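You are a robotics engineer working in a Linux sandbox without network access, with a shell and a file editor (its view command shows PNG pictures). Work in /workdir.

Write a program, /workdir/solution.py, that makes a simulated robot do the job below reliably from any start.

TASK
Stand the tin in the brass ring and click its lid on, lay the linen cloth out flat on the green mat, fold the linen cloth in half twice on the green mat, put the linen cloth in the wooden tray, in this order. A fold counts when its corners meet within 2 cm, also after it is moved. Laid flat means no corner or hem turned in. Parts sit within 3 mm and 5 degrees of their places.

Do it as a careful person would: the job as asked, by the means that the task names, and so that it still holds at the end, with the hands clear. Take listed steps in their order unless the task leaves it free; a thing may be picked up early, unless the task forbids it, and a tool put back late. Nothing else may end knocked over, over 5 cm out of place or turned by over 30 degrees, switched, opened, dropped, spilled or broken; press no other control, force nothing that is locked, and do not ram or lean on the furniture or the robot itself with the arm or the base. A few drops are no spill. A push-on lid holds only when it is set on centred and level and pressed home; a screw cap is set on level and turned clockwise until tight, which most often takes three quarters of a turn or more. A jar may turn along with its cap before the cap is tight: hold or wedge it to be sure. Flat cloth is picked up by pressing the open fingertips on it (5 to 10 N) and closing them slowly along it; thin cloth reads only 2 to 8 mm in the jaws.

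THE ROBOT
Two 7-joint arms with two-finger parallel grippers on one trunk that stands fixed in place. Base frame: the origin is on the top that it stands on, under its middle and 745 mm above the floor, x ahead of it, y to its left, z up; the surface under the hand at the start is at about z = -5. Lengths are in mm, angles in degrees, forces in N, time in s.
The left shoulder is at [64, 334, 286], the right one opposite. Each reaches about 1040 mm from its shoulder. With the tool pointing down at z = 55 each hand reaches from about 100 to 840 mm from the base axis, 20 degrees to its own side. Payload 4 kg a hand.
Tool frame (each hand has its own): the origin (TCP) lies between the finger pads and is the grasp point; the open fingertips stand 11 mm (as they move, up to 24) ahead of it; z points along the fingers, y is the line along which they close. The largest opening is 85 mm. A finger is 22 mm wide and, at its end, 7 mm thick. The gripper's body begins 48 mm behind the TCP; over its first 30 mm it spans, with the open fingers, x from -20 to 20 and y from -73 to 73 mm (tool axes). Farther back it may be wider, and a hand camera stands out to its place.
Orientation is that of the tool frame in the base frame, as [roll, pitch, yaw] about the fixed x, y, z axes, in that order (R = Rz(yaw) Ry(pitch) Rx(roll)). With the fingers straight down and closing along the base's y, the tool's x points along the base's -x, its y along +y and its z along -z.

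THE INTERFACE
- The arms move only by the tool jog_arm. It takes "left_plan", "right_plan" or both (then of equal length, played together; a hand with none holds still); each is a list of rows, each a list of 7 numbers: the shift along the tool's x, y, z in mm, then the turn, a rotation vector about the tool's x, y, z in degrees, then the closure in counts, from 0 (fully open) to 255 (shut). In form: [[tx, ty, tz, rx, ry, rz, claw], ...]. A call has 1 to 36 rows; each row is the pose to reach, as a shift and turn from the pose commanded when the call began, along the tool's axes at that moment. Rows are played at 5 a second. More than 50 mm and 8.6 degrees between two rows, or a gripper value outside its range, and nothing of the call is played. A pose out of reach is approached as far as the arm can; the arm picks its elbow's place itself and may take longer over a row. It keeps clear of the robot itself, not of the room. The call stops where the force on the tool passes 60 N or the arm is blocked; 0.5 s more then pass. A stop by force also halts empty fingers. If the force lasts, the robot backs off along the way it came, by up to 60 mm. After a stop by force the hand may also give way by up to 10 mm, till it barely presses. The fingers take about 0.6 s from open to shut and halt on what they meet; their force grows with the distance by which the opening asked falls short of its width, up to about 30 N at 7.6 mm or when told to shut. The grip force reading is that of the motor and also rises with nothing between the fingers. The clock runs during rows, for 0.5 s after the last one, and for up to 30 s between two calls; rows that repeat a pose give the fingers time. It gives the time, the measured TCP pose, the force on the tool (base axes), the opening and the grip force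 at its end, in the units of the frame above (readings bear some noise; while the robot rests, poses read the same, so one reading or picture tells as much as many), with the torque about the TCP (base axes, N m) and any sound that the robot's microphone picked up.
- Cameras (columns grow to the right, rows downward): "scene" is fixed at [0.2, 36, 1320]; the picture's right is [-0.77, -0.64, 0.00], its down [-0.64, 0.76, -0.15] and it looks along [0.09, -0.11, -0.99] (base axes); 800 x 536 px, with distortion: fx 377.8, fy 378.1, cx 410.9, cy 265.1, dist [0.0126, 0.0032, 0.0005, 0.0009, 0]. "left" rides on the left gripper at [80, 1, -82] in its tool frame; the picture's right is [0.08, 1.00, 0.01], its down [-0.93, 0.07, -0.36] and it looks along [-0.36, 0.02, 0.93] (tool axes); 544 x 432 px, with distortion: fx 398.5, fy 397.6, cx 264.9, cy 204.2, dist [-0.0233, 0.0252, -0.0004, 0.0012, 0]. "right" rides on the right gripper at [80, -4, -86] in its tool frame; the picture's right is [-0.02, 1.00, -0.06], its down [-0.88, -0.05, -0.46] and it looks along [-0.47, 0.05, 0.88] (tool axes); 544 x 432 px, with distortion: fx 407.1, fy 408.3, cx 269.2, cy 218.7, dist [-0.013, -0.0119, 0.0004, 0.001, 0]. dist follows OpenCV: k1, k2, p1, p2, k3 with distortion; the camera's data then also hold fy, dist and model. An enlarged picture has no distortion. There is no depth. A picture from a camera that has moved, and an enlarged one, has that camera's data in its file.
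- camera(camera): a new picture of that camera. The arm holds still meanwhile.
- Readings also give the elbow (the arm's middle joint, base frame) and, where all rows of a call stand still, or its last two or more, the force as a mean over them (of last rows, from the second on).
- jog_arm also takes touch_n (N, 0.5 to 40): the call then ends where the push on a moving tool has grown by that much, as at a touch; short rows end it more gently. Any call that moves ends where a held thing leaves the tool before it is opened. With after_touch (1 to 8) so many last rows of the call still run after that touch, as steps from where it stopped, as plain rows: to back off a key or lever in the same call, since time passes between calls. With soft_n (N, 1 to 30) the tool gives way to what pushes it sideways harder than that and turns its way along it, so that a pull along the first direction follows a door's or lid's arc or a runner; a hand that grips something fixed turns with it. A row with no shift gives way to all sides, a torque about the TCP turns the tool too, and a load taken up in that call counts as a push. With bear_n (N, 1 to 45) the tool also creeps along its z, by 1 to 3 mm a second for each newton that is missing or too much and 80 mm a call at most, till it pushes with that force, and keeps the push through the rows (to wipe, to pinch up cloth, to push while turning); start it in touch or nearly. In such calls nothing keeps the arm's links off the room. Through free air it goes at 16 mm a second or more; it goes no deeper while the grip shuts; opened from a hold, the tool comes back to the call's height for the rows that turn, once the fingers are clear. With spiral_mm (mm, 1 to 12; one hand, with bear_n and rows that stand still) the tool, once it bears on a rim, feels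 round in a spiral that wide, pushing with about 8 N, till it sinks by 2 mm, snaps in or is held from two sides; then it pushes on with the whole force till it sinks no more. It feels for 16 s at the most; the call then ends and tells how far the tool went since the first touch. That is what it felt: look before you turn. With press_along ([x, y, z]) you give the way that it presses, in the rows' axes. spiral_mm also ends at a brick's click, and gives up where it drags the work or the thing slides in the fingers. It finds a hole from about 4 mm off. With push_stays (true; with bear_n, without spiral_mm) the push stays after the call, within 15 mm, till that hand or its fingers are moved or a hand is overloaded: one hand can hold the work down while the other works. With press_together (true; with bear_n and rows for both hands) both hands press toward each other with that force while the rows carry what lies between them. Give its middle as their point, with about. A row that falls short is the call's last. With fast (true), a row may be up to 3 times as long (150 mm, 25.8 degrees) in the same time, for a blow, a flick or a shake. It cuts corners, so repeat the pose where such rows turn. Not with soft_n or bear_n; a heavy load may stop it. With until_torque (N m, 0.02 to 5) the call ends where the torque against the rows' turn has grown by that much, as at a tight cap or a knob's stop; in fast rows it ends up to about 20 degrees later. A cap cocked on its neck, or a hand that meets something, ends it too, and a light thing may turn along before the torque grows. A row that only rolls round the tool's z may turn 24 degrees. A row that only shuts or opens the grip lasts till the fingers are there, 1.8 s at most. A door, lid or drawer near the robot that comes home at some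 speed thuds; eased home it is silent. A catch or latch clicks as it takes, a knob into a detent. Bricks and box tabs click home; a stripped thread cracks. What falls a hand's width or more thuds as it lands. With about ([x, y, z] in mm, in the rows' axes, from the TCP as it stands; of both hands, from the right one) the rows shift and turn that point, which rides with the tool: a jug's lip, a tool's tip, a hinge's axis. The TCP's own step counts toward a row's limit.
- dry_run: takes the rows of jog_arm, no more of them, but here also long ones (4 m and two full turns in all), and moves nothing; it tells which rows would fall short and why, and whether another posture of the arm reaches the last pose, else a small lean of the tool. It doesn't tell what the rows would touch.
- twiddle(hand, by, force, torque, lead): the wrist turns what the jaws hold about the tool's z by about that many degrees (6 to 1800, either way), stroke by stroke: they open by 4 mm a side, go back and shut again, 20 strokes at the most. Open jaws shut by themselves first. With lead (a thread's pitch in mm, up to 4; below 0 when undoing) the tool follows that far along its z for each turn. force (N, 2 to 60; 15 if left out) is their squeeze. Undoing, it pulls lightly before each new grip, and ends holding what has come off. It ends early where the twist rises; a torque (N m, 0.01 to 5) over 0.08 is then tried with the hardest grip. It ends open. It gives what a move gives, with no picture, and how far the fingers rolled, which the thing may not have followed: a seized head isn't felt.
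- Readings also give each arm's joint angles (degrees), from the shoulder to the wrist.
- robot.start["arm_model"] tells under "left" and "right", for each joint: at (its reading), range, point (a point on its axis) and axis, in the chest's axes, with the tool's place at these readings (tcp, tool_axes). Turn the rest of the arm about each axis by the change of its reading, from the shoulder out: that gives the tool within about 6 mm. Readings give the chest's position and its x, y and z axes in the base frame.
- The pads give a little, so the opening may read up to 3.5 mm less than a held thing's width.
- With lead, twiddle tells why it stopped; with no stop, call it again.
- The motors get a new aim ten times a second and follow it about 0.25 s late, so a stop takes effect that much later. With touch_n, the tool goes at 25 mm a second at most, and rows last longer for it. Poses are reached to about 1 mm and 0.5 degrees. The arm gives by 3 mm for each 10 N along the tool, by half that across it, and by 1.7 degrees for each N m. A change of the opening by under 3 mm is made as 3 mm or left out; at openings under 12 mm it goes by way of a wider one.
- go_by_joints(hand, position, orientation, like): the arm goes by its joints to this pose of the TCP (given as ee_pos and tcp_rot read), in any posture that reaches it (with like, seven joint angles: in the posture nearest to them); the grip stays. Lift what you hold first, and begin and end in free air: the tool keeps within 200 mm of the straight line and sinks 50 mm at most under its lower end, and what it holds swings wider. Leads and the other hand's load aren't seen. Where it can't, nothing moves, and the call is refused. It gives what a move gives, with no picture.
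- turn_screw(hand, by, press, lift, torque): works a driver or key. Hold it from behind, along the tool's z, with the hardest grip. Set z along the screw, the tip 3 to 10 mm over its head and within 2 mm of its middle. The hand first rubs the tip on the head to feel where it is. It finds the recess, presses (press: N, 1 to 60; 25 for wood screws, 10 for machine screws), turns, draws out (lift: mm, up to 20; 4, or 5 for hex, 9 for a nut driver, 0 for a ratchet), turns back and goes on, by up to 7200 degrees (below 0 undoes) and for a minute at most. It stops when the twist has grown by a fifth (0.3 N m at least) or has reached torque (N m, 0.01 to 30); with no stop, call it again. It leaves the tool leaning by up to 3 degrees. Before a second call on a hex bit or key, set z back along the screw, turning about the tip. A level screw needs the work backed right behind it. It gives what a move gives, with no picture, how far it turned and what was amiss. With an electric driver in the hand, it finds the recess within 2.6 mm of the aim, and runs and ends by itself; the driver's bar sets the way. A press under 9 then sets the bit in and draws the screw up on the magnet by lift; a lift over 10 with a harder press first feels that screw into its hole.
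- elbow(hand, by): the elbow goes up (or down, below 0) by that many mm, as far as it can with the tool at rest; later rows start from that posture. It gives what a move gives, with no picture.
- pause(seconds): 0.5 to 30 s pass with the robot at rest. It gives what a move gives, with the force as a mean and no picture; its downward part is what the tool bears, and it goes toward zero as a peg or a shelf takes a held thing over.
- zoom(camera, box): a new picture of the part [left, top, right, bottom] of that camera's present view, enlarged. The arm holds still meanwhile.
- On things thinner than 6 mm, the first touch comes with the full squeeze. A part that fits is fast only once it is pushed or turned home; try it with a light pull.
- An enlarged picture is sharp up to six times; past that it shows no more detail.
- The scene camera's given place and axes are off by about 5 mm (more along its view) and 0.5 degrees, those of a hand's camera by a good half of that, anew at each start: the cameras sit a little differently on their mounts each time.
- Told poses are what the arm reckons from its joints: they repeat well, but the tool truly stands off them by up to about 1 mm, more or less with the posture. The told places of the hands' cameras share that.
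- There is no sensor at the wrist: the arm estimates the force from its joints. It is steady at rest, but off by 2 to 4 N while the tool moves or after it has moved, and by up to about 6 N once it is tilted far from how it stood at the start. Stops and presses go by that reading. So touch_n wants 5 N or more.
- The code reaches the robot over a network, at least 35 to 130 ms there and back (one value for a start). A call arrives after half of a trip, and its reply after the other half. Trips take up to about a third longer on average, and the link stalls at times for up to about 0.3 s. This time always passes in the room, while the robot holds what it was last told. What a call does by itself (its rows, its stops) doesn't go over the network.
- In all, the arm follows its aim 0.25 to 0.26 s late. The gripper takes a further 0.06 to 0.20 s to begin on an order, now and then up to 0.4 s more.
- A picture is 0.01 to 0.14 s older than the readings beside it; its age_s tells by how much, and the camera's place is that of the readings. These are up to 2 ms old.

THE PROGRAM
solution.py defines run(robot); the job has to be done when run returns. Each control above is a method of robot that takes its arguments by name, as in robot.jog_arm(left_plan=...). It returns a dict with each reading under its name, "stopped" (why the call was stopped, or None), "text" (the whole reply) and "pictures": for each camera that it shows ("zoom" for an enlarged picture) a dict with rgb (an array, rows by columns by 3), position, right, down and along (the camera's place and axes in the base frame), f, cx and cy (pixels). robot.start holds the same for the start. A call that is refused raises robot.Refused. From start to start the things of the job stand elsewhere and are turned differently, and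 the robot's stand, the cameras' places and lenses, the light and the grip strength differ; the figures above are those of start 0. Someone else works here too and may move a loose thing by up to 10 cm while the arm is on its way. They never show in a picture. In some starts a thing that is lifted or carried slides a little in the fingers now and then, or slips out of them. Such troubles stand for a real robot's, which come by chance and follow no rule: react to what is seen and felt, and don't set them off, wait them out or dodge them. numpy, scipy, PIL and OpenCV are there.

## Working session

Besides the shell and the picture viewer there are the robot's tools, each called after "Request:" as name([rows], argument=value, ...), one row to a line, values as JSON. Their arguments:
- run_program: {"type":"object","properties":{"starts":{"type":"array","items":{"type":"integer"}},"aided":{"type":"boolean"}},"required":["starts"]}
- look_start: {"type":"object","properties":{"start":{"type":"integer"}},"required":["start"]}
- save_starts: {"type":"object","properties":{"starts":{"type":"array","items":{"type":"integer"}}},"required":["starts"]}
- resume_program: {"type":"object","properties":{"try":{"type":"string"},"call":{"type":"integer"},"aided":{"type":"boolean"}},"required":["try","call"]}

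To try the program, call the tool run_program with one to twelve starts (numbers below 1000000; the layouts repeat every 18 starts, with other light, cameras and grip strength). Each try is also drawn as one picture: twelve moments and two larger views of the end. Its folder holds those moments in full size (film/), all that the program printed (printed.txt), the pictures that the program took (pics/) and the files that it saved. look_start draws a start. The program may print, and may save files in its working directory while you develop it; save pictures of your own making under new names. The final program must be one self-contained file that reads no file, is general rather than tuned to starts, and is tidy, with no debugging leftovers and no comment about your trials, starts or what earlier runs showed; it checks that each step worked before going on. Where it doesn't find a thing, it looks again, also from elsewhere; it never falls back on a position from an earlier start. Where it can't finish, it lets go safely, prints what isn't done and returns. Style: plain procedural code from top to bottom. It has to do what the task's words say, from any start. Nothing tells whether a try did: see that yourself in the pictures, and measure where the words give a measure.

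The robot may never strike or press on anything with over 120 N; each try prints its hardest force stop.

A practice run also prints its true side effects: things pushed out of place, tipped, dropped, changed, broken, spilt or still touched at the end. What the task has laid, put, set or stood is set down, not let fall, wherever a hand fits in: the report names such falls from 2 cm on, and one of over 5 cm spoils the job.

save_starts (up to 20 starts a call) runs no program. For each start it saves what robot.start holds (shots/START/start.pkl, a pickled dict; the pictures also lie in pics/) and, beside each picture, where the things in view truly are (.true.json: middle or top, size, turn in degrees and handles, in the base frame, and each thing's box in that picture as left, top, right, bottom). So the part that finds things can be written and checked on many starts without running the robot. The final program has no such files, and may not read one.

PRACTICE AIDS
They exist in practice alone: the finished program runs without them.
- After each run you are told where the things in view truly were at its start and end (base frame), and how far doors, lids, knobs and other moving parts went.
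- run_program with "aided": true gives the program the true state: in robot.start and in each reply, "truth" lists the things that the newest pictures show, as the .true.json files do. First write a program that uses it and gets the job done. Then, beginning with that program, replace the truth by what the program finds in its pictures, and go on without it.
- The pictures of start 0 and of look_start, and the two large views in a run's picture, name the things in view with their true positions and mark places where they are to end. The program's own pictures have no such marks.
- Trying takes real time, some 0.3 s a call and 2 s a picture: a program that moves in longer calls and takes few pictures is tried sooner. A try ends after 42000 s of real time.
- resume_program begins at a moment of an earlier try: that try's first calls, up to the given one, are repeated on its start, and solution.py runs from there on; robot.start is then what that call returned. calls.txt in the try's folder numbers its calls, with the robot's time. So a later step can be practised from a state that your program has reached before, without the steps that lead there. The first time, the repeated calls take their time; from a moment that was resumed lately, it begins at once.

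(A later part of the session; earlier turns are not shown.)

```bash
cd /workdir && cat src/e_cloth.py
```

```text
# ---------------------------------------------------------------- handling the cloth

CLOTH_SIDE = 338
PINCH = 42  # the opening from which the fingertips gather a ridge of cloth
HELD = .5  # the jaws read more than this with cloth in them
SIDE = {'left': 1, 'right': -1}
HAND_BALLS = np.array([[0, 0, -60, 48], [0, 35, -60, 32], [0, -35, -60, 32], [85, 0, -90, 32],
                       [55, 0, -160, 50], [0, 0, -250, 50]], float)


def hand_balls(q):
    return q[:3] + HAND_BALLS[:, :3] @ tool_axes(q).T


def usable(hand, q):
    """Whether the arm reaches the pose with its hand clear of the trunk and of both arms' feet."""
    posts = np.array([[15, 0], FOOT['left'], FOOT['right']])
    gaps = np.linalg.norm(hand_balls(q)[:, None, :2] - posts, axis=-1) - HAND_BALLS[:, 3:]
    return gaps.min() > 58 and in_reach(hand, q)


def arms_apart(left, right):
    arms = [np.linspace(FOOT[hand], wrist(q)[:2], 25) for hand, q in zip(HANDS, (left, right))]
    gaps = np.linalg.norm(hand_balls(left)[:, None] - hand_balls(right), axis=-1) - HAND_BALLS[:, 3:] - HAND_BALLS[:, 3]
    return np.linalg.norm(arms[0][:, None] - arms[1], axis=-1).min() > 135 and gaps.min() > 25


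def pinch_poses(hand, xy, yaw, opening=PINCH):
    """The usable poses with both open fingertips on the mat, for this yaw and for the opposite one."""
    poses = []
    for angle in yaw + 180 * np.arange(-3, 4):
        if abs(angle - middle_yaw(hand, xy)) < 180:
            toward = way(angle) * np.sign(way(angle) @ (FOOT[hand] - xy)) * (1 if length(xy - FOOT[hand]) < 450 else -1)
            leaning = (tip_pose(xy, 0, angle, opening, toward * slant) for slant in range(0, 25, 3))
            poses.append(next((q for q in leaning if usable(hand, q) and in_reach(hand, changed(q, rise=40))), None))
    return [q for q in poses if q is not None]


def pair(middle, axis, span, height, turns=(0, 0), lean=0):
    """Both hands shut, span apart along the axis, the left one at its head and leaning out by `lean`."""
    return {hand: hold_pose(hand, middle + SIDE[hand] * way(axis) * span / 2, height, axis + turn,
                            lean=-way(axis) * lean * (hand == 'left')) for hand, turn in zip(HANDS, turns)}


def set_down(goals):
    """Bring the fingertips down until they touch."""
    for hand in sorted(goals, reverse=True):
        jump(hand, raised(hand, goals[hand]))
    play(in_step([{hand: changed(q, rise=up) for hand, q in goals.items()} for up in (40, 20, 8)], 25, 7))
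    for hand, q in goals.items():
        touch_down(hand, q)


def gathering(hand, press=2.4):
    """Rows that press the open fingertips on the cloth and shut them along it."""
    wide = 85 - S['claw'][hand] / 3
    return [changed(hand, rise=tip_ahead(w) - tip_ahead(wide) - press, opening=w)
            for w in (wide, *np.linspace(wide, 13, 5), 0, 0)]


def pinch(goals):
    set_down(goals)
    log_hand('down', *goals)
    rows = {hand: gathering(hand) for hand in goals}
    play(rows)
    log_hand('pinch', *goals)
    if min(map(opening, goals)) < HELD:
        play({hand: rows[hand][::-1] for hand in goals})
        raise Mishap('the fingers got no cloth')


def check_held(hands=HANDS):
    if min(map(opening, hands)) < HELD:
        raise Mishap('the cloth slipped out of a hand')


def let_go(axis, gap=18):
    """Open both hands a little and draw them off the ends of the ridge that they held."""
    play({hand: [changed(hand, opening=gap)] * 2 for hand in HANDS})
    apart = {hand: raised(hand, changed(hand, pose(hand)[:2] + SIDE[hand] * way(axis) * 28), pose(hand)[2] - S['z0'] - 8)
             for hand in HANDS}
    play(in_step([apart, {hand: raised(hand, q) for hand, q in apart.items()}], 18, 7))


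def lift_off(hands=HANDS):
    play(in_step([{hand: changed(hand, rise=up) for hand in hands} for up in (0, 3, 20)]
                 + [{hand: raised(hand, pose(hand)) for hand in hands}], 32, 7))


def drag_out(hand):
    """Hang the cloth from one hand and lay it down at full length at the place of work."""
    q = pose(hand)
    low, high = (150, 290) if hand == 'right' else (20, 220)
    yaw = np.clip(q[3], low, high)
    path = [(tip_place(q), max(q[2] - S['z0'], 50), q[3]), (spot(S['work'] - 40, -190), max(q[2], 150), yaw)]
    path += [(spot(S['work'] + along, out), height, yaw) for along, out, height in
             ((60, -160, 460), (290, -130, 460), (220, -135, 400), (-90, -160, 60), (-135, -160, 16))]
    carry([{hand: hold_pose(hand, *point)} for point in path], 38)
    play({hand: [changed(hand, opening=50)] * 2})
    S['crumpled'] = []


def put_down():
    """After a mishap, lay down on the mat what is still held."""
    for _ in range(3):
        holding = [hand for hand in HANDS if S['claw'][hand] > 240 and opening(hand) > HELD]
        log_hand('put down')
        for hand in HANDS:
            if hand not in holding[-1:] and S['claw'][hand] > 200:
                play({hand: [changed(hand, rise=3, opening=40)] * 2})
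        for hand in HANDS:
            if holding and hand != holding[-1]:
                park(hand)
        try:
            if holding:
                drag_out(holding[-1])
            return
        except Mishap:
            continue


def tray_room(xy):
    """How far a point lies outside the tray."""
    return -cv2.pointPolygonTest(np.float32(corners_of(*S['tray'])), tuple(map(float, xy)), True)


def fetch_cloth():
    """Find the cloth by its stripes, take it by the end that is nearest to the place of work and draw it there."""
    park('left')
    log_tag('heap')
    for place in (spot(S['end'], -380), spot(S['work'], -200), S['bay'][0], spot(S['end'] - 200, -380)):
        points = find_stripes(look_at(place, 500, -30), place)
        if points is not None and length(points.mean(0) - place) > 110:
            points = find_stripes(look_at(points.mean(0), 500, -30), points.mean(0))
        if points is not None:
            break
    else:
        raise GiveUp('the cloth was not found')
    middle = points.mean(0)
    goal = spot(S['work'] - 80, -100) + S['dice'].normal(size=2) * 60 * S['fetches']
    S['fetches'] += 1
    for xy in points[np.argsort(np.linalg.norm(points - goal, axis=1))][20::10]:
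        xy = xy + unit(middle - xy) * 14
        poses = pinch_poses('right', xy, heading(middle - xy))
        if poses and abs(tray_room(xy)) > 45:
            log('fetch', xy, middle); log_truth('linen cloth')
            pinch({'right': min(poses, key=lambda q: abs(q[3] - 220))})
            return drag_out('right')
    raise GiveUp('the cloth lies out of reach')


def grips_at(cloth, hand, tip, axis):
    """Pinches near a tip with both fingertips on the cloth, as (cost, pose); best is a ridge along the axis."""
    near = cloth['grid'][covered(cloth, circle(tip['at'], 70, 0)[:, :2]) & cloth['mask']]
    near = near[np.argsort(np.linalg.norm(near - tip['at'], axis=1))]
    prints = np.array([[x, y] for x in (-12, 12) for y in (-PINCH / 2 - 11, 0, PINCH / 2 + 11)])
    grips = []
    for turn in (0, 30, -30, 60, -60, 90):
        yaw = axis + turn
        fits = cloth['mask'][cells(cloth, near[:, None] + prints @ way(np.array([yaw, yaw + 90])))].all(1)
        xy = near[fits.argmax()]
        if fits.any() and min(tray_room(xy + way(yaw + 90) * y) for y in (-34, 0, 34)) > 17:
            grips += [(abs(turn) / 250 + length(xy - tip['at']) / 150 + length(q[4:6]) / 100, q)
                      for q in pinch_poses(hand, xy, yaw)]
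    return grips


def hem_likeness(cloth, a, b):
    """How far the outline between two tips runs straight, and along the stripes or across them (0 to 1)."""
    edge, count = cloth['edge'], len(cloth['edge'])
    run, first = min(((q['index'] - p['index']) % count, p['index']) for p, q in ((a, b), (b, a)))
    straight = np.clip((length(a['at'] - b['at']) / run - .8) / .15, 0, 1)
    return cloth['with the weave'][(first + np.arange(run)) % count].mean() * straight


def can_spread(goals, turn):
    """Whether the wrists can turn far enough for the whole way over the front edge and back."""
    return all(abs(q[3] + turn - middle_yaw(hand, spot(S['work'] + SIDE[hand] * 155, out))) < 160
               for hand, q in goals.items() for out in (70, -310))


def choose_pair(cloth, tried, turn_over):
    """Pinches at the two tips that most likely are the ends of one hem, on another side than those tried in vain.

    Returns the poses, whether it looks like a whole hem, and the side of the cloth as a heading.
    """
    def trust(tip):
        crumpled = any(length(xy - tip['at']) < 75 for xy in S['crumpled'])
        return 0 if crumpled else np.interp(tip['corner'], [0, .15, 1], [.1, .8, 1])

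    pairs = []
    for a, b in permutations(cloth['tips'], 2):
        apart = length(a['at'] - b['at'])
        if apart > 190:
            hem, inward = hem_likeness(cloth, a, b), leads_inward(a['at'], b['at'], cloth['middle'])
            side = heading(a['at'] - b['at']) + (-90 if inward else 90)
            whole = hem > .5 and 295 < apart < 365 and cloth['mask'].sum() > 55000
            score = (1.2 * np.interp(hem, [.25, .55], [0, 1]) * np.interp(apart, [275, 300, 350, 375], [0, 1, 1, 0])
                     + np.interp(apart, [170, 320, 340, 460], [0, .3, .3, -1]) + .4 * hem + .8 * (trust(a) + trust(b))
                     + (-2 if turn_over else .2) * inward + whole * (.3 * inward + min(apart - 295, 28) / 30)
                     - 1.5 * sum(abs(wrap(side - other)) < 45 for other in tried) + S['dice'].normal() * .05)
            pairs.append((score, whole, side, a, b))
    best = (-99, None, False, 0)
    for score, whole, side, a, b in sorted(pairs, key=lambda entry: -entry[0]):
        axis = heading(a['at'] - b['at'])
        turn = wrap(heading(S['u']) - axis)
        if score - .4 < best[0] or abs(turn) > 135:
            continue
        for (left_cost, left), (right_cost, right) in product(grips_at(cloth, 'left', a, axis), grips_at(cloth, 'right', b, axis)):
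            goals = {'left': left, 'right': right}
            twist = abs(left[3] + turn - 135) + abs(right[3] + turn - 190)
            total = score - left_cost - right_cost - abs(turn) / 500 - twist / 3000
            if total > best[0] and can_spread(goals, turn) and arms_apart(left, right):
                best = total, goals, whole and max(abs(wrap(q[3] - axis, 180)) for q in (left, right)) < 5, side
                log_pair = (round(score, 2), round(total, 2), uv(a['at']), uv(b['at']), a['corner'], b['corner'], turn, wrap(left[3] - axis, 180), wrap(right[3] - axis, 180))
    if best[1]: log('pair', *log_pair)  # dev
    return best[1:]


def leads_inward(left, right, body):
    """Whether the cloth's body is in front of the hands once they stand side by side along the mat."""
    return cross(left - right, body - right) < 0


def shake_out(cloth):
    """Take the cloth by one tip and lay it down anew."""
    options = [(tip['corner'] + length(tip['at'] - cloth['middle']) / 200 - cost + S['dice'].normal() * .1, hand, q)
               for tip in cloth['tips'] for hand in HANDS
               for cost, q in grips_at(cloth, hand, tip, heading(tip['at'] - cloth['middle']))]
    if not options:
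        return fetch_cloth()
    _, hand, q = max(options, key=lambda option: option[0])
    log('shake', hand, q)
    if hand == 'left':
        park('right')
    pinch({hand: q})
    drag_out(hand)


def held_span():
    return length(tip_place(pose('left')) - tip_place(pose('right')))


def hang(goals):
    """Lift the cloth by two pinches and draw it gently taut between them. Returns their span and the hands' turns."""
    def pull():
        return (np.array(S['reply']['right_ft_force']) - S['reply']['left_ft_force'])[:2] @ S['u']

    pinch(goals)
    left, right = tip_place(goals['left']), tip_place(goals['right'])
    middle, span, square = (left + right) / 2, length(left - right) - 8, heading(S['u'])
    axis = square - wrap(square - heading(left - right))
    turns = [goals[hand][3] - axis for hand in HANDS]
    air = spot(S['work'], -140)
    carry([pair(middle, axis, span, 40, turns)]
          + [pair(middle + (air - middle) * t, axis + (square - axis) * t, span, 130 + 210 * min(1, 1.5 * t), turns)
             for t in np.linspace(0, 1, 7)], 40)
    pulls = [pull()]
    while span < 400 and pulls[-1] < np.median(pulls[-6:-1] or pulls) + 4:
        check_held()
        span += 8
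        if play(in_step([pair(air, square, span, 340, turns)], 20, 7)):
            raise Mishap('the cloth was pulled out of a hand')
        pulls.append(pull())
    check_held()
    log('pulls', np.array(pulls))
    return held_span() - 10, turns


def stroking(hand, reach):
    """Rows that open the shut jaws on the cloth: one fingertip holds it down while the other strokes it by `reach`."""
    q = pose(hand)
    return [changed(q, q[:2] + unit(reach) * w / 2, opening=w, rise=tip_ahead(w) - tip_ahead(0) - 1.5)
            for w in (0, *np.linspace(13, length(reach), 7))]


def smooth_ridges():
    """Stroke out the two pinched ridges toward the rear."""
    for hand in HANDS:
        touch_down(hand, changed(hand, rise=-8))
    play({hand: stroking(hand, (PINCH + 3) * (SIDE[hand] * S['u'] / 10 - S['v'])) for hand in HANDS})
    lift_off()


def lay_inward(span, turns, by_hem):
    """Let the cloth hang beyond the table's edge and draw it in over it, which wipes its trailing part flat."""
    square = heading(S['u'])
    along = max(S['work'], (corners_of(*S['tray']) @ S['u']).max() + span / 2 + 35)

    def at(out, height):
        return pair(spot(along, out), square, span, height, turns)

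    last = next((out for out in range(-302, -150, 10) if all(usable(*entry) for entry in at(out, 8).items())), -150)
    rest, height = at(last, 8), 55 if by_hem or span > 330 else 110
    for hand, q in rest.items():
        for level in pinch_poses(hand, tip_place(q) - S['v'] * PINCH / 2, q[3]):
            if by_hem and abs(level[3] - q[3]) < 1:
                rest[hand] = tip_pose(tip_place(q), 8, q[3], 0, level[4:6])
    carry([at(70, 330), at(70, height + 15), at(-100, height), at(last + 10, height), at(last - 2, 25), rest], 30)
    check_held()
    S['crumpled'] = [] if by_hem else [tip_place(q) for q in rest.values()]
    smooth_ridges() if by_hem else let_go(square, 36)


def lay_outward(span, turns, beyond):
    """Lay the cloth down toward the front and let go so far beyond the mat's edge, where the ridges fall out."""
    carry([pair(spot(S['work'], out), heading(S['u']), span, height, turns)
           for out, height in ((-305, 325), (-303, 300), (-235, 250), (beyond - 62, 45), (beyond, 14))], 26)
    S['crumpled'] = []
    let_go(heading(S['u']), 36)


def safe_overhang(cloth, goals):
    """How far beyond the mat's edge a held side may be let go. Cloth that unfolds there would draw the rest off the table.

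    Only the front side has been wiped flat before, so at any other side all that is missing may be rolled in.
    """
    missing = CLOTH_SIDE - cloth['mask'].sum() / CLOTH_SIDE
    if min(q[:2] @ S['v'] for q in goals.values()) < cloth['middle'] @ S['v']:
        return np.clip(45 - missing, -50, 30)
    return np.interp(missing, [110, 160], [30, 5])


def spread(cloth, goals, by_hem):
    """Hang the cloth from two points and lay it down. A held hem has to lead, or it would end folded back."""
    inward = leads_inward(tip_place(goals['left']), tip_place(goals['right']), cloth['middle'])
    span, turns = hang(goals)
    by_hem = by_hem and 275 < span < 330
    log('span', span, ('I' if inward else 'O') if by_hem else 'g')
    if by_hem and not inward:
        lay_outward(span, turns, safe_overhang(cloth, goals))
    else:
        lay_inward(span, turns, by_hem)


def slide(*paths):
    """Set shut fingertips on the cloth and move each along its path of (xy, depth of press). False if out of reach.

    Fingertips that glide over the cloth go with the flat of a finger ahead, or the slit between them would catch it.
    """
    def ways(hand, path):
        for yaw in heading(S['u']) + 90 * np.arange(-2, 3):
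            if path[0][1] < 1 and abs(way(yaw) @ unit(path[1][0] - path[0][0])) > .7:
                continue
            for slant in sorted(range(-24, 25, 3), key=abs):
                poses = [tip_pose(xy, -press, yaw, 0, unit(path[0][0] - FOOT[hand]) * slant)
                         for xy, press in [(path[0][0], 0), *path]]
                if all(usable(hand, changed(q, rise=up)) for q in poses for up in (0, 40)):
                    yield poses
                    break

    plans = [dict(zip(hands, both)) for hands in permutations(HANDS) for both in product(*map(ways, hands, paths))]
    plans = [plan for plan in plans if len(plan) == 1 or all(map(arms_apart, plan['left'], plan['right']))]
    if not plans:
        log('NOTE unreachable')
        return False
    plan = min(plans, key=lambda plan: sum(length(q[4:6]) + abs(q[3] - middle_yaw(hand, q)) / 30 - SIDE[hand] * q[1] / 50
                                           for hand in plan for q in plan[hand]))
    set_down({hand: path[0] for hand, path in plan.items()})
    level = {hand: pose(hand)[2] - path[0][2] for hand, path in plan.items()}
    stopped = play(in_step([{hand: changed(path[k + 1], rise=level[hand]) for hand, path in plan.items()}
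                            for k in (0, *range(len(paths[0])))], 7, 7))
    log_hand('slid', *plan)
    lift_off(plan)
    return not stopped


def drawing(xy, shift, press=1.5):
    return [(xy, press), (xy + shift, press)]


def pull_back(cloth):
    """Slide a spread cloth that reaches over the front edge back by its rear corners. False if they are not in order."""
    inner = cloth['grid'][grown(cloth['mask'], -17)]
    if S['crumpled'] or cloth['mask'].sum() < 55000:
        return False
    rear = (inner @ S['v']).min() - S['front']
    left, right = [inner[np.argmax(inner @ (SIDE[hand] * S['u'] - S['v']))] for hand in HANDS]
    shift = spot(S['work'], min(-336, rear - 10)) - (left + right) / 2
    if length(left - right) < 190 or rear + shift @ S['v'] < -365:
        return False
    log('pull back', uv(left), uv(right), shift @ S['v'])
    return any(slide(drawing(left, shift + (aside + 2) * S['u']), drawing(right, shift + (aside - 2) * S['u']))
               for aside in (0, -10, -20))


def pull_in(cloth):
    """Draw what hangs over the front edge up onto the mat."""
    inner = cloth['grid'][grown(cloth['mask'], -7)]
    band = inner[inner @ S['v'] > (inner @ S['v']).max() - 40]
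    left, right = (band[band @ S['u'] * side > (band @ S['u'] * side).max() - 25].mean(0) for side in (1, -1))
    log('pull in', uv(left), uv(right))
    slide(*(drawing(xy, -110 * S['v']) for xy in ((left, right) if length(left - right) > 190 else [band.mean(0)])))


def skew_of(corners):
    return length(corners[0] - corners[2]) - length(corners[1] - corners[3])


def stroke_out(corners, end, other):
    """Hold a hem down and stroke lightly along it and off its end. That pulls it taut and turns its corner out."""
    along = unit(corners[other] - corners[end])
    corner = corners[end] + 17 * way(heading(along) + 90) * np.sign(cross(along, corners.mean(0) - corners[end]))
    beyond = min(17, tray_room(corner) - 17)
    log('smooth', uv(corners[end]), uv(corners[other]))
    return slide(drawing(corner + along * 95, -along * (95 + beyond), .3), drawing(corner + along * 280, 0, 6))


def square_up(corners, skew):
    """Draw the ends of the shorter diagonal apart."""
    a, b = corners[[1, 3]] if skew > 0 else corners[[0, 2]]
    pull = unit(a - b) * (abs(skew) / 4 + 5)
    log('square', skew)
    return slide(drawing(a - unit(pull) * 45, pull, 5), drawing(b + unit(pull) * 45, -pull, 5))


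def smooth(cloth, done):
    """Work on the worst fault of a nearly flat cloth that is not in the list of those done. False if none is left."""
    corners, wavy, blunt = four_sides(cloth)
    tips = tips_of(cloth, corners)
    if cloth['mask'].sum() < 99000 or wavy > 20 or blunt.max() > 25:
        return False
    strokes = []
    for end, step in product(range(4), (1, 3)):
        other = (end + step) % 4
        along, slack = unit(corners[other] - corners[end]), CLOTH_SIDE - length(tips[other] - tips[end])
        name = [round((heading(d) - heading(S['u'])) / 45) % 8 for d in (along, corners[end] - cloth['middle'])]
        if name not in done and (blunt[end] > 5 or slack > 9):
            strokes.append((2 * blunt[end] + slack + (tips[end] - corners[end]) @ along, name, end, other))
    for _, name, end, other in sorted(strokes, reverse=True):
        done.append(name)
        if stroke_out(corners, end, other):
            return True
    if abs(skew_of(tips)) < 6 or blunt.max() > 9 or done.count('square') > 2:
        return False
    done.append('square')
    return square_up(corners, skew_of(tips))


def unevenness(cloth):
    """How far the cloth is from a full square on the open mat. Below 1, no corner or hem is turned in."""
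    corners, wavy, blunt = four_sides(cloth)
    tips = tips_of(cloth, corners)
    slack = CLOTH_SIDE - side_lengths(tips).min()
    return max(wavy / 9, blunt.max() / 6.5, slack / 13, abs(skew_of(tips)) / 9, cloth['hidden'].sum() / 15)


def lay_flat():
    """Spread the cloth again and again, from other sides when that gains nothing, and smooth it until it lies flat.

    Each time that it comes out nearly flat, a little more of what is left is put down to its own size and waves.
    If a corner stays tucked under, the cloth is turned over, so that the corner can be stroked out.
    """
    widest, tried, smoothed, nearly_flat = 0, [], [], 0
    for _ in range(160):
        try:
            cloth = look_at_cloth(spot(S['work'], -200), 570)
            if cloth is None:
                fetch_cloth()
                continue
            area = cloth['mask'].sum()
            in_front = cloth['edge'] @ S['v'] > S['front'] - 12
            overhanging = (cloth['hidden'] & in_front).sum()
            if (cloth['hidden'] & ~in_front).mean() > .15 and area < 55000:
                fetch_cloth()
                continue
            if overhanging >= 15 and pull_back(cloth):
                continue
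            if overhanging > 110:
                pull_in(cloth)
                continue
            if smooth(cloth, smoothed):
                continue
            if unevenness(cloth) < min(1 + nearly_flat / 12, 1.6):
                corners = four_sides(cloth)[0]
                S['side'], S['stripe order'] = side_lengths(corners).mean(), stripe_order(cloth, grown(cloth['mask'], -10))
                return corners
            if area > widest + 4000:
                widest, tried = area, []
            nearly_flat, smoothed = nearly_flat + (area > 104000), []
            turn_over = area > 104000 and nearly_flat % 3 == 2 and four_sides(cloth)[2].max() > 11
            goals, by_hem, side = choose_pair(cloth, tried, turn_over)
            if goals and len(tried) < (12 if widest > 104000 else 4):
                tried = [] if turn_over else tried + [side]
                spread(cloth, goals, by_hem and not turn_over)
            else:
                widest, tried = 0, []
                shake_out(cloth)
        except Mishap as mishap:
            log('MISHAP', mishap)
            put_down()
    raise GiveUp('the cloth would not lie flat')
```

```bash
cd /workdir && cat src/f_fold.py src/y_run.py src/z_dev.py dev/guard.py dev/final.py
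```

```text
# ---------------------------------------------------------------- folding the cloth and putting it away

OVERHANG = 22  # how far an end of the cloth is put over the table's edge, to be taken there by its faces
INSET = 21  # how far from the corners of that end the hands take it
NEAT, FAIR = (-9.5, 7.5), (-18, 10)  # how far the outline may be off after a fold, and after the cloth is moved
ARC = (.03, 30), (.2, 92), (.42, 150), (.6, 150), (.8, 98), (.94, 52), (1, 22), (1, 9)  # (share of the way, height) in a fold
FOUR_LAYERS = 2.2  # the jaws read more than this on the cloth folded twice


def finger_pose(xy, height, yaw, opening, tilt, splay):
    """The pose with the front fingertip at xy. Tilt points the fingers to the rear, splay points them to the tray."""
    q = np.array([0, 0, 0, yaw, 0, 0, claw(opening)], float)
    pads = Rotation.from_euler('ZX', [yaw, tilt], degrees=True)
    axes = (pads * Rotation.from_euler('Y', splay, degrees=True)).as_matrix() @ np.diag([-1., 1., -1.])
    turned, q[4:6] = yaw_and_lean(axes)
    q[3] += wrap(turned - yaw)
    q[:3] = (lifted(xy, S['z0'] + height) + pads.apply([0, opening / 2, 11 * np.sin(np.radians(splay))])
             - axes[:, 2] * tip_ahead(opening))
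    return q


def near_enough(hand, *poses):
    return all((joints := posture(hand, q)) is not None and joints[3] > 19 and joints[5] < 111 for q in poses)


def play_rows(rows):
    if play({hand: [row[hand] for row in rows] for hand in HANDS}):
        raise Mishap('a move with the cloth was stopped')


def ends_of(corners):
    """The rear and the front corners, the left one first in each pair."""
    order = corners[np.argsort(corners @ S['v'])]
    return [two[np.argsort(-two @ S['u'])] for two in (order[:2], order[2:])]


def folded_ends(cloth, square, allowed):
    """The ends of the folded cloth. Layers that do not cover each other show in the size and shape of its outline."""
    if cloth is None:
        raise Mishap('the folded cloth was not found')
    corners, wavy, blunt = four_sides(cloth)
    rear, front = ends_of(corners)
    sizes = side_lengths(corners) if square else np.array([length(left - right) for left, right in (rear, front)])
    excess = sizes - S['side'] / 2
    log('NOTE', 'excess', excess.round(), 'wavy %.0f blunt %.0f' % (wavy, blunt.max()), 'gap', log_gap(square))
    if excess.min() < allowed[0] or max(excess.max(), wavy + 2, blunt.max() + 1) > allowed[1]:
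        raise Mishap('the folded cloth\'s corners do not meet')
    return rear, front


def overhangs_of(cloth, rear, front, depth):
    """How far the folded cloth reaches beyond the table where each hand will take it, as seen and as its depth tells."""
    places = [spot(corner @ S['u'] - SIDE[hand] * INSET, S['table edge'] + OVERHANG) for hand, corner in zip(HANDS, front)]
    seen = np.array([OVERHANG + hem_beyond(cloth['picture'], xy, S['v'], 22) for xy in places])
    told = rear @ S['v'] + depth - S['front'] - S['table edge']
    overhangs = told + np.clip(seen - told, -8, 8) / 2
    log('overhangs', dict(zip(HANDS, overhangs.round(1))), seen, told)
    return np.where(front @ S['v'] > S['front'] - 9, overhangs, 0)


def scoop_poses(along, overhang, tilt, splay):
    """The poses by which the front finger gets below an overhanging end, those that shut the jaws, and where they do.

    A hand that can lie flat enough reaches in under the end. A steeper one pins the cloth with its rear finger and
    turns the end up against it with the front one, easing off once so that the hem cannot jam across the jaws.
    """
    def at(out, height, opening):
        return finger_pose(spot(along, S['table edge'] + out), height, heading(S['u']), opening, tilt, splay)

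    cos, sin = way(tilt)
    if tilt < 38:
        flap = np.interp(tilt, [20, 30, 37], [36, 29, 27])
        pin, wide, touching = overhang - flap, (flap + 10) / cos, (flap - 3) / cos
        below, shutting = ([at(pin + w * cos, np.interp(w, [13, touching - 10, touching], [6, 8, 3]) - w * sin, w) for w in part]
                           for part in (np.linspace(wide, touching + 4, 3), (*np.linspace(touching, 13, 6), 20, 20, 16, 13, 0, 0)))
    else:
        wide, pin = 85 if tilt < 45 else 70, np.interp(tilt, [30, 55], [overhang - 26, 4])
        level, last = np.interp(tilt, [30, 55], [4 + 11 * abs(way(splay)[1]), 0]), max(4 - pin, 0) / cos
        below = [at(out, -32, wide) for out in (overhang + 10, 4)] + [at(4, level - last * sin, wide)]
        shutting = [at(pin + min(w, last) * cos, level - min(w, last) * sin, w)
                    for w in (*np.linspace(wide, 29, 6), 25, 21, 17, 13, 0, 0)]
    return [at(overhang + 12 - 60 * cos, 110, wide), at(overhang + 11, 25, wide)] + below, shutting, pin


def edge_tilt(hand, along, overhang, splay):
    """The flattest tilt with which the hand can work at the table's edge."""
    for tilt in range(60 if hand == 'left' else 37, 7, -1):
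        around, shutting, _ = scoop_poses(along, overhang, tilt, splay)
        if near_enough(hand, *around, *shutting):
            break
    return tilt


def take_at_edge(front, overhangs, splays):
    """Take all layers of the overhanging end near its two corners.

    Returns for each hand where it holds the cloth, its tilt, and the length of the flap that reaches into its jaws.
    """
    places = {hand: corner @ S['u'] - SIDE[hand] * INSET for hand, corner in zip(HANDS, front)}
    overhangs = dict(zip(HANDS, overhangs))
    tilts = {hand: edge_tilt(hand, places[hand], overhangs[hand], splays[hand]) for hand in HANDS}
    plans = {hand: scoop_poses(places[hand], overhangs[hand], tilts[hand], splays[hand]) for hand in HANDS}
    around = [dict(zip(HANDS, both)) for both in zip(plans['left'][0], plans['right'][0])]
    log('tilts', tilts, splays)
    jump('right', around[0]['right'])
    jump('left', changed(around[0]['left'], around[0]['left'][:2] + S['u'] * 30))
    if play(in_step(around, 10, 7)):
        raise Mishap('the way round the table\'s edge was blocked')
    log_hand('under'); log_peek('right'); log_peek('left')
    if play({'left': plans['left'][1], 'right': [around[-1]['right']] * 10 + plans['right'][1]}):
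        raise Mishap('the jaws were stopped at the table\'s edge')
    log_hand('taken'); log_peek('right'); log_peek('left')
    check_held()
    return ({hand: spot(places[hand], S['table edge'] + plans[hand][2]) for hand in HANDS}, tilts,
            {hand: overhangs[hand] - plans[hand][2] for hand in HANDS})


def toward_right_foot(along):
    """How much (-1 to 1) the right hand's work at the table's edge should give way along the mat for its reach."""
    off = FOOT['right'] - spot(along, 0)
    return np.clip(off @ S['u'] / 120, -1, 1) * np.interp(-off @ S['v'], [560, 615], [0, 1])


def fold_once(corners):
    """Lift the cloth by the middles of two opposite hems and lay it across the mat, one end over the table's edge."""
    middles = (corners + np.roll(corners, -1, 0)) / 2
    left, right = middles[np.argmax(middles @ S['u']) - np.array([0, 2])]
    axis, span = heading(left - right), length(left - right) - 26
    middle = (left + right) / 2 + way(axis + 90) * 4.8  # the half that comes to lie underneath loses a little in the fold
    axis, turns = heading(S['u']) + wrap(axis - heading(S['u'])), (0, 180)
    goals = {hand: q for hand, turn in zip(HANDS, turns)
             for q in pinch_poses(hand, middle + SIDE[hand] * way(axis) * span / 2, axis) if abs(q[3] - axis - turn) < 1}
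    if len(goals) < 2:
        raise Mishap('the middles of the hems are out of reach')
    pinch(goals)
    half, along = S['side'] / 2, S['work'] - 84 + 55 * toward_right_foot(S['work'] - 35)
    less = np.interp(edge_tilt('right', along, OVERHANG, 0), [20, 37], [8, 3])  # a steep hand misses an end that droops
    rest = spot(along, S['table edge'] + OVERHANG - less - half)
    across = heading(S['u']) - 90 - np.degrees(less / half)
    air = rest + way(across + 90) * 215 + S['v'] * 25

    def at(xy, angle, height):
        return pair(xy, angle, span - 2, height, turns)

    carry([at(middle, axis, 30), at(middle, axis, half + 15)], 25)
    check_held()
    carry([at(middle + (air - middle) * t, axis + (across - axis) * t, half + 15) for t in np.linspace(0, 1, 9)], 25)
    carry([at(rest + (air - rest) * t, across, height) for t, height in ((.86, half - 25), (.23, 25), (.12, 8), (0, 6))], 18)
    check_held()
    log_hand('laid')
    let_go(across)
    log('FOLD1')
    cloth = look_at_cloth(rest + S['u'] * 65 + S['v'] * 15, 500)
    rear, front = folded_ends(cloth, False, NEAT)
    return rear, front, overhangs_of(cloth, rear, front, S['side'])


def fold_again(rear, front, overhangs):
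    """Take both layers of the overhanging end by its corners and lay it on the other end."""
    half, square, give = S['side'] / 2, heading(S['u']), min(toward_right_foot(front[1] @ S['u']), 0)
    splays = {'left': 14 - 16 * give, 'right': 10 * give}
    while splays['left'] < 42 and edge_tilt('left', front[0] @ S['u'] - INSET, overhangs[0], splays['left']) < 45:
        splays['left'] += 1
    if np.abs(overhangs - OVERHANG + [0, 4]).max() > 10:
        raise Mishap('the end of the cloth does not lie at the table\'s edge')
    held, tilts, flaps = take_at_edge(front, overhangs, splays)
    turn = wrap(heading(front.mean(0) - rear.mean(0)) + 90 - square)
    leftward, forward = way(square + turn), way(square + turn - 90)
    hems = {hand: corner - leftward * SIDE[hand] * INSET for hand, corner in zip(HANDS, rear)}
    goal = {hand: hems[hand] + leftward * 3 + forward * (flaps[hand] + 12 + 2 * SIDE[hand]) for hand in HANDS}

    def one(hand, t, height, opening, last_tilt):
        return finger_pose(held[hand] + (goal[hand] - held[hand]) * t, height, square + turn * t, opening,
                           np.interp(t, [0, .6], [tilts[hand], last_tilt]), splays[hand])

    last = {hand: next((tilt for tilt in range(0, 24, 2) if usable(hand, one(hand, 1.04, 9, 34, tilt))), 24) for hand in HANDS}

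    def at(t, height, opening=0):
        return {hand: one(hand, t, min(height, half - 5 - flaps[hand]), opening, last[hand]) for hand in HANDS}

    carry([at(t, height) for t, height in ARC], 16)
    log_hand('over'); log_peek('right'); log_peek('left')
    check_held()
    play_rows([at(1, 9, w) for w in (13, 20, 27, 34)] + [at(1 + k / 60, 12 + 3 * k, 34) for k in range(6)])  # tips the flaps over
    lift_off()
    log('FOLD2', last)
    cloth = look_at_cloth(rear.mean(0) + S['v'] * half / 2, 380)
    rear, front = folded_ends(cloth, True, NEAT)
    if stripe_order(cloth, grown(cloth['mask'], -10)) < .65 * S['stripe order']:
        raise Mishap('a layer of the cloth was left behind in the fold')
    return rear, front


def slide_to_edge(rear, front):
    """Slide the folded cloth under the left hand's open fingertips through a quarter turn, until its open side overhangs.

    Returns the corners at the mat's edge and how far the cloth overhangs at each.
    """
    half, middle, last = S['side'] / 2, (rear + front).mean(0) / 2, heading(S['u']) - 90
    first = last + 90 + wrap(heading(front[0] - rear[0]) - last)
    along = middle @ S['u'] + 40 - 60 * min(toward_right_foot(front[1] @ S['u']), 0)
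    goal = spot(along, S['table edge'] + OVERHANG - half / 2)

    def at(t, height=0):
        angle = first + (last - first) * min(1, 1.3 * t)
        return hold_pose('left', middle + (goal - middle) * t + way(angle) * 30, height, angle, 85)

    for _ in range(3):
        park('right')
        set_down({'left': at(0)})
        level = pose('left')[2] - at(0)[2] - 1
        if move('left', *(at(t, level) for t in np.linspace(0, 1, 20)), step=9):
            break
        log_hand('pushed %.1f' % level, 'left')
        lift_off(['left'])
        cloth = look_at_cloth(goal, 380)
        rear, front = folded_ends(cloth, False, FAIR)
        overhangs = overhangs_of(cloth, rear, front, half)
        if np.abs(overhangs - OVERHANG).max() < 8:
            return front, overhangs
        first = last + wrap(heading(rear[0] - rear[1]) - 90 - last)
        middle = rear.mean(0) + way(first) * half / 2
    raise Mishap('the folded cloth could not be slid to the table\'s edge')


def put_in_tray(front, overhangs):
    """Take the folded cloth by its open side, all four corners in one hand, and draw it in over the tray's rear rim."""
    half, square = S['side'] / 2, heading(S['u'])
    bay, angle, size = S['bay']
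    angle = square + wrap(angle - square)
    ahead, rim = way(angle - 90), -size[1] / 2 - TRAY_WALL
    lines = {hand: bay + way(angle) * SIDE[hand] * (length(front[0] - front[1]) / 2 - INSET) for hand in HANDS}
    splays, last = {'right': min(16 * toward_right_foot(front[1] @ S['u']), 0)}, {'left': 25, 'right': 0}
    for hand in ('right', 'left'):
        splays.setdefault(hand, abs(splays['right']) + 14)
        while splays[hand] < 60 and not near_enough(hand, *(
                finger_pose(lines[hand] + ahead * out, height, angle, 0, last[hand], splays[hand])
                for out, height in ((rim - 25, half + 35), (half / 2 + 5, 45)))):
            splays[hand] += 1
    held, tilts, flaps = take_at_edge(front, overhangs, splays)
    if opening('left') < FOUR_LAYERS:
        raise Mishap('not all corners came into the jaws')

    def lifting(t, height):
        return {hand: finger_pose(held[hand] - (S['v'] * 70 + S['u'] * 90 * t) * t, height - flaps[hand], square, 0,
                                  tilts[hand] * (1 - t) + last[hand] * t, splays[hand]) for hand in HANDS}

    def laying(out, height, bent=0, opening=0):
        return {hand: finger_pose(lines[hand] + ahead * (out + opening - bent * flaps[hand]), height - (1 - bent) * flaps[hand],
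                                  angle, opening, last[hand], splays[hand]) for hand in HANDS}

    carry([lifting(.15, 55), lifting(.55, half - 10), lifting(1, half + 35)], 18)
    check_held()
    log_hand('hung'); log_peek('scene')
    carry([laying(rim - 22, half + 40)], 20)
    end = min(half / 2, size[1] / 2 - 35 + flaps['left'])
    carry([laying(rim - 22, half + 12), laying(rim + 15, half), laying(end - 30, 45, 1), laying(end, 25, 1),
           laying(end, TRAY_FLOOR + 6, 1)], 16)
    log_hand('in tray'); log_peek('left')
    check_held()
    play({hand: [laying(end + on * max(flaps[hand] - 18, 0), TRAY_FLOOR + up, 1, w)[hand]
                 for on, up, w in ((0, 6, 13), (0, 6, 17), (0, 8, 17), (.3, 14, 17), (.7, 20, 17), (1, 26, 17), (1, 48, 17))]
          for hand in HANDS})
    play(in_step([{hand: changed(hand, pose(hand)[:2] + S['u'] * 45 - S['v'] * 30, rise=90) for hand in HANDS}], 25, 7))
    park('left')
    log('TRAY'); log_tag('bay')
    cloth = find_cloth_in_bay(look_at(bay, 360))
    log_cloth(cloth)
    folded_ends(cloth, True, FAIR)
    if cloth['hidden'].mean() > .2:
        raise Mishap('the cloth lies on the tray\'s rim')


def fold_flat(corners):
    front, overhangs = slide_to_edge(*fold_again(*fold_once(corners)))
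    survey_tray('lid on the tin')
    put_in_tray(front, overhangs)


def fold_and_put_away():
    for _ in range(12):
        try:
            return fold_flat(lay_flat())
        except Mishap as mishap:
            log('MISHAP', mishap)
            put_down()
    raise GiveUp('the cloth could not be folded and put away neatly')


# ---------------------------------------------------------------- the whole job

def wake_up(robot):
    S.update({'robot': robot, 'reply': robot.start, 'z0': 0., 'mount error': np.zeros(6), 'heard': '',
              'claw': {hand: claw(robot.start[hand + '_width']) for hand in HANDS},
              'pressed': {hand: 0 for hand in HANDS},
              'dice': np.random.default_rng(0), 'fetches': 0, 'crumpled': [], 'clearest': {}, 'snags': []})
    q = pose('right')
    S['mount'] = reframed(robot.start['pictures']['right'], -tool_axes(q).T @ q[:3], tool_axes(q).T)


def survey():
    survey_mat()
    calibrate_camera()
    survey_tray('ring')
    survey_edges()


def deal_with_cloth():
    survey_tray('lid on the tin')
    S['work'] = max((corners_of(*S['tray']) @ S['u']).max() + 195, FOOT['right'] @ S['u'] - 50)
    log('WORK', S['work'])
    feel_table_edge()
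    fold_and_put_away()


def let_go_safely():
    """Set down what is still held and take both hands up."""
    if 'work' in S:
        put_down()
    for hand in HANDS:
        if claw(opening(hand) - 5) < S['claw'][hand]:
            touch_down(hand, changed(hand, height=15))
            play({hand: [changed(hand, opening=opening(hand) + 16)] * 2})
        rise(hand)


def run(robot):
    robot = Counted(robot)  # dev
    wake_up(robot)
    steps = [(survey, 'finding the mat, the tray and the ring'),
             (stand_tin_in_ring, 'standing the tin in the ring'),
             (click_lid_on, 'clicking the lid on'),
             (deal_with_cloth, 'laying the cloth flat, folding it twice and putting it in the tray')]
    try:
        while steps:
            steps[0][0]()
            steps.pop(0)
    except (GiveUp, robot.Refused) as reason:
        log('GiveUp:', reason)
        print('Stopped: %s. Not done: %s.' % (reason, '; '.join(name for _, name in steps)))
        with suppress(GiveUp, robot.Refused):
            let_go_safely()


import sys, pickle, time, os
_log = open('log.txt', 'a') if not os.environ.get('OFFLINE') else sys.stdout
_t0 = time.time(); LIMIT = 3600
def log(*a):
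    if not os.environ.get('QUIET'): print(*[np.round(x, 1).tolist() if isinstance(x, np.ndarray) else round(float(x), 2) if isinstance(x, (float, np.floating)) else x for x in a], file=_log, flush=True)
def log_reply():
    r = S['reply']
    extra = {k: v for k, v in r.items() if not k.startswith(('left_', 'right_', 'chest')) and k not in ('text', 'clock', 'truth', 'pictures') and v and 'joints allow' not in k and not k.startswith('stopped in')}
    if extra and not (len(extra) == 1 and 'as much as was asked' in str(extra)): log('   !', r['clock'], str(extra)[:260])
def log_hand(tag, *hands):
    r = S['reply']
    for h in hands or HANDS:
        log(tag, h[0], 't', r['clock'], 'rt %.0f' % (time.time() - _t0), 'call', S['robot'].calls, pose(h), 'F', r[h + '_ft_force'], 'w', r[h + '_width'], r[h + '_grip_force'], 'J', np.round(r[h + '_joint angles']).astype(int).tolist())
def log_shot(shot, reply):
    S['n'] = S.get('n', 0) + 1
    S['truth'] = reply.get('truth', [])
    state = {k: v for k, v in S.items() if k not in ('robot', 'mount', 'reply')}
    state['mount'] = {k: v for k, v in S['mount'].items() if k != 'rgb'}; state['reply'] = {k: v for k, v in S['reply'].items() if k != 'pictures'}
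    pickle.dump(dict(pic=shot, tag=S.get('tag', ''), S=state, call=S['robot'].calls, last=dict(truth=S['truth'])), open('snap%02d.pkl' % S['n'], 'wb'))
    log('  snap', S['n'], S.get('tag', ''), 'call', S['robot'].calls, 't', S['reply']['clock'])
def log_tag(t): S['tag'] = t
def truth(name, key='centre'):
    for t in S.get('truth', []):
        if t['name'] == name and key in t: return t
def log_truth(*names):
    for n in names:
        t = truth(n)
        if t: log('    TRUE', n, {k: v for k, v in t.items() if k not in ('name', 'box', 'corners')})
class Counted:
    def __init__(self, robot): self.robot = robot; self.calls = 0; self.start = robot.start; self.Refused = robot.Refused
    def __getattr__(self, name):
        def call(**kw):
            self.calls += 1
            if time.time() - _t0 > LIMIT: raise RuntimeError('dev time limit')
            return getattr(self.robot, name)(**kw)
        return call
def resume(robot, path):
    S.update(pickle.load(open(path, 'rb'))['S']); S['robot'] = Counted(robot); S['n'] = 0; S.setdefault('clearest', {}); S.setdefault('snags', []); S.setdefault('stripe order', 1)
    r = S['reply'] = robot.start if 'left_width' in robot.start else S['robot'].pause(seconds=.5)
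    S['claw'] = {h: (255 if r[h + '_width'] < 10 else claw(r[h + '_width'] - 12) if r[h + '_grip_force'] > 10 else claw(round(r[h + '_width']))) for h in HANDS}
    S['pressed'] = {h: 0 for h in HANDS}
def uv(p): return [round(float(np.dot(p[:2], S['u']) - S['work'])), round(float(np.dot(p[:2], S['v']) - S['front']))] + [round(z - S['z0']) for z in p[2:]]
def log_cloth(cloth):
    t = truth('linen cloth')
    if t: log('CLOTH', t['lies_open'], 'top', round(t['top_z'] - S['z0']), [uv(p) for p in t['own_corners']])
    if t and cloth is not None and t['lies_open'] > .85:
        P = np.array(t['own_corners']); P = np.array([P[np.argmin(np.linalg.norm(P[:, :2] - k, axis=1))] for k in four_sides(cloth)[0]])
        log('   true', side_lengths(P[:, :2]).round(), 'skew %.0f' % skew_of(P[:, :2]), 'z', (P[:, 2] - S['z0']).round())
    if cloth is not None:
        c, wavy, blunt = four_sides(cloth)
        log('   seen', side_lengths(tips_of(cloth, c)).round(), 'skew %.0f %.0f' % (skew_of(c), skew_of(tips_of(cloth, c))), 'wavy %.1f blunt %.1f' % (wavy, blunt.max()), 'hidden', cloth['hidden'].sum(), [uv(p) for p in c])
def log_peek(cam):
    if cam == "scene": return log_zoom(tip_place(pose("left")), 200, 150)
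    S['truth'] = S['robot'].camera(camera=cam).get('truth', []); log_cloth(None)
def fake_state(robot, st):
    import json
    T = sum([json.load(open(f'/workdir/shots/{st}/pics/000_{c}.true.json'))['things'] for c in ('scene', 'left', 'right')], [])
    class R: start = pickle.load(open(f'/workdir/shots/{st}/start.pkl', 'rb'))
    wake_up(R); S['robot'] = Counted(robot); r = S['reply'] = S['robot'].pause(seconds=.5)
    S['claw'] = {h: claw(round(r[h + '_width'])) for h in HANDS}
    m = [t for t in T if t['name'] == 'green mat'][0]; t = T[0]; b = [t for t in T if t['name'] == 'wooden tray' and 'top' in t][0]
    u, v = way(m['yaw']), way(m['yaw'] - 90); c = np.array(m['top'][:2])
    S.update({'u': u, 'v': v, 'front': c @ v + 340, 'back': c @ v - 340, 'end': c @ u - 480, 'far end': c @ u + 480, 'z0': m['top'][2], 'tray': (np.array(t['centre'][:2]), t['yaw'], np.array(t['size'][:2])), 'bay': (np.array(b['top'][:2]), b['yaw'], np.array(b['size']))})
    S['work'] = max((corners_of(*S['tray']) @ S['u']).max() + 195, FOOT['right'] @ S['u'] - 50)
def log_zoom(c, rad=230, z=0):
    if 'scene' not in S: S['scene'] = {k: v for k, v in S['robot'].camera(camera='scene')['pictures']['scene'].items() if k != 'rgb'}
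    px = project(S['scene'], circle(c, rad, z)); lo = np.maximum(px.min(0), 0); hi = np.minimum(px.max(0), [800, 536])
    S['truth'] = S['robot'].zoom(camera='scene', box=[int(lo[0]), int(lo[1]), int(hi[0]), int(hi[1])]).get('truth', []); log_cloth(None)
def log_gap(square):
    t = truth('linen cloth')
    if not t: return None
    P = np.array(t['own_corners']); D = np.linalg.norm(P[:, None] - P, axis=-1)
    return round(D.max()) if square or t['lies_open'] < .35 else round(np.sort(D, 1)[:, 1].max())
_run = run
def run(robot):
    import traceback
    try: _run(robot)
    except Exception: log('CRASH', traceback.format_exc()[-900:])
    log_hand('END')
# builds the final file from src without the development lines
import ast, glob, re, sys
text=''.join(open(f).read() for f in sorted(glob.glob('/workdir/src/*.py')) if 'z_dev' not in f)
lines=text.split('\n'); drop=set()
for node in ast.walk(ast.parse(text)):
    dev=isinstance(node,ast.Expr) and isinstance(node.value,ast.Call) and isinstance(node.value.func,ast.Name) and re.match(r'log(_|$)',node.value.func.id)
    dev=dev or isinstance(node,ast.Assign) and isinstance(node.targets[0],ast.Name) and node.targets[0].id.startswith('log_')
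    if dev:
        assert lines[node.lineno-1].strip().startswith('log') or lines[node.lineno-1].endswith('# dev'), lines[node.lineno-1]
        drop|=set(range(node.lineno-1,node.end_lineno))
out='\n'.join(l for k,l in enumerate(lines) if k not in drop and not l.endswith('# dev')).rstrip()+'\n'
ast.parse(out); assert not re.search(r'(?<!np\.)\blog(_\w+)?\(',out) and 'truth' not in out
open(sys.argv[1] if len(sys.argv)>1 else '/workdir/solution.py','w').write(out); print(out.count('\n'),'lines, longest',max(map(len,out.split('\n'))))
```

```bash
cd /workdir && cut -c1-330 runs/079_start190/log.txt | tail -70; cat dev/guard.py; ls runs/079_start190 runs/079_start190/pics | head -80
```

```text
    TRUE tin lid {'centre': [423.0, -367.0, 11.0], 'size': [55.0, 55.0, 12.0], 'yaw': 126.0, 'tilt': 0, 'foot_top_z': [5.0, 17.0]}
  snap 12  call 32 t 79.9
    round ring 0.35
  at ring [532.7, -519.7] 29.9
    TRUE wax tin {'centre': [464.0, -442.0, 20.0], 'size': [54.0, 54.0, 30.0], 'yaw': 126.0, 'tilt': 0, 'foot_top_z': [5.0, 35.0]}
    TRUE tin lid {'centre': [423.0, -367.0, 11.0], 'size': [55.0, 55.0, 12.0], 'yaw': 126.0, 'tilt': 0, 'foot_top_z': [5.0, 17.0]}
  snap 13  call 34 t 82.0
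    round lid 0.27
take tin 67.8 125.5 125.5 0
  snap 14  call 37 t 89.9
    round tin 0.39
gripped 5.9 r t 98.4 rt 65 call 40 [464.1, -441.2, 40.3, 125.5, 0.0, 0.1, 135.6] F [0.2, -0.4, 0.1] w 54.1 28.7 J [-15, 38, 1, 111, -2, 31, -37]
touched 29.4 r t 103.0 rt 70 call 42 [533.5, -520.5, 69.8, 125.4, 0.1, -0.1, 135.6] F [-3.4, 1.1, 5.8] w 45.1 19.3 J [-21, 42, 2, 92, -2, 46, -31]
   ! 110.9 {'stopped': 'stopped in row 8 (right hand): the held thing left the tool; the commanded pose is now the measured one', 'the right tool went since the first touch': [-0.6, -3.0, 0.9]}
seated 30.5 r t 110.9 rt 78 call 43 [532.9, -523.3, 70.9, 125.9, 0.3, -0.0, 135.6] F [-0.2, -0.1, 0.0] w 39.7 0.1 J [-21, 42, 2, 92, -2, 46, -30]
  snap 15  call 48 t 121.8
    round tin 0.15
  snap 16  call 50 t 124.5
    round tin 0.24
  snap 17  call 52 t 126.8
    round tin 0.17
  snap 18  call 54 t 129.2
    round tin 0.18
  snap 19  call 56 t 131.1
    round tin 0.25
  snap 20  call 58 t 133.3
    round tin 0.15
  snap 21  call 60 t 135.7
    round tin 0.17
  snap 22  call 62 t 137.7
    round tin 0.25
  snap 23  call 64 t 139.9
    round tin 0.19
  at tin [536.4, -527.1] 25.1
    TRUE wax tin {'centre': [536.0, -528.0, 32.0], 'size': [54.0, 54.0, 30.0], 'yaw': -144.0, 'tilt': 90, 'foot_top_z': [1.0, 63.0]}
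    TRUE tin lid {'centre': [424.0, -369.0, 11.0], 'size': [55.0, 55.0, 12.0], 'yaw': 126.0, 'tilt': 0, 'foot_top_z': [5.0, 17.0]}
  snap 24  call 66 t 142.8
    round lid 0.27
take tin 67.8 125.5 125.5 0
  snap 25  call 69 t 150.5
    round tin 0.33
gripped 6.0 r t 156.9 rt 111 call 72 [536.5, -527.2, 42.1, 125.9, 0.0, -0.4, 135.6] F [-1.5, 0.3, 0.2] w 53.1 28.1 J [-22, 46, 1, 91, 0, 43, -31]
touched 1.5 r t 161.7 rt 116 call 74 [532.8, -523.4, 41.9, 125.4, 0.2, 0.1, 135.6] F [-0.2, 0.1, 1.3] w 53.1 28.4 J [-22, 45, 1, 92, -1, 42, -31]
  snap 26  call 79 t 172.4
    round tin 0.15
  snap 27  call 81 t 174.8
    round tin 0.16
  snap 28  call 83 t 176.7
    round tin 0.18
  snap 29  call 85 t 179.7
    round tin 0.34
  snap 30  call 87 t 182.7
    round tin 0.11
  snap 31  call 89 t 185.0
    round tin 0.39
  snap 32  call 91 t 188.2
    round tin 0.16
  snap 33  call 93 t 190.7
    round tin 0.17
  snap 34  call 95 t 192.6
    round tin 0.17
  snap 35  call 97 t 195.6
    round tin 0.31
  snap 36  call 99 t 198.6
    round tin 0.11
  snap 37  call 101 t 201.0
    round tin 0.38
GiveUp: the tin could not be made out
END l t 201.0 rt 147 call 101 [450.1, 400.3, 229.8, 100.1, -0.0, -0.0, 0.0] F [0.2, 0.5, 0.1] w 85.1 0.0 J [-11, 17, 0, 102, 0, 62, 90]
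END r t 201.0 rt 147 call 101 [451.7, -722.9, 316.9, 213.3, 13.9, 13.1, 0.0] F [-1.9, -0.4, 0.3] w 85.1 0.1 J [-56, 36, 0, 57, -19, 90, 89]
_run = run
def run(robot):
    import traceback
    try: _run(robot)
    except Exception: log('CRASH', traceback.format_exc()[-900:])
    log_hand('END')
runs/079_start190:
calls.txt
film
film.png
log.txt
pics
printed.txt
snap01.pkl
snap02.pkl
snap03.pkl
snap04.pkl
snap05.pkl
snap06.pkl
snap07.pkl
snap08.pkl
snap09.pkl
snap10.pkl
snap11.pkl
snap12.pkl
snap13.pkl
snap14.pkl
snap15.pkl
snap16.pkl
snap17.pkl
snap18.pkl
snap19.pkl
snap20.pkl
snap21.pkl
snap22.pkl
snap23.pkl
snap24.pkl
snap25.pkl
snap26.pkl
snap27.pkl
snap28.pkl
snap29.pkl
snap30.pkl
snap31.pkl
snap32.pkl
snap33.pkl
snap34.pkl
snap35.pkl
snap36.pkl
snap37.pkl
solution.py

runs/079_start190/pics:
000_left.json
000_left.png
000_right.json
000_right.png
000_scene.json
000_scene.png
002_scene.json
002_scene.png
013_right.json
013_right.png
015_right.json
015_right.png
018_right.json
018_right.png
021_right.json
021_right.png
024_right.json
024_right.png
026_right.json
026_right.png
029_right.json
029_right.png
032_right.json
032_right.png
035_right.json
035_right.png
037_right.json
037_right.png
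040_right.json
040_right.png
042_right.json
042_right.png
044_right.json
```

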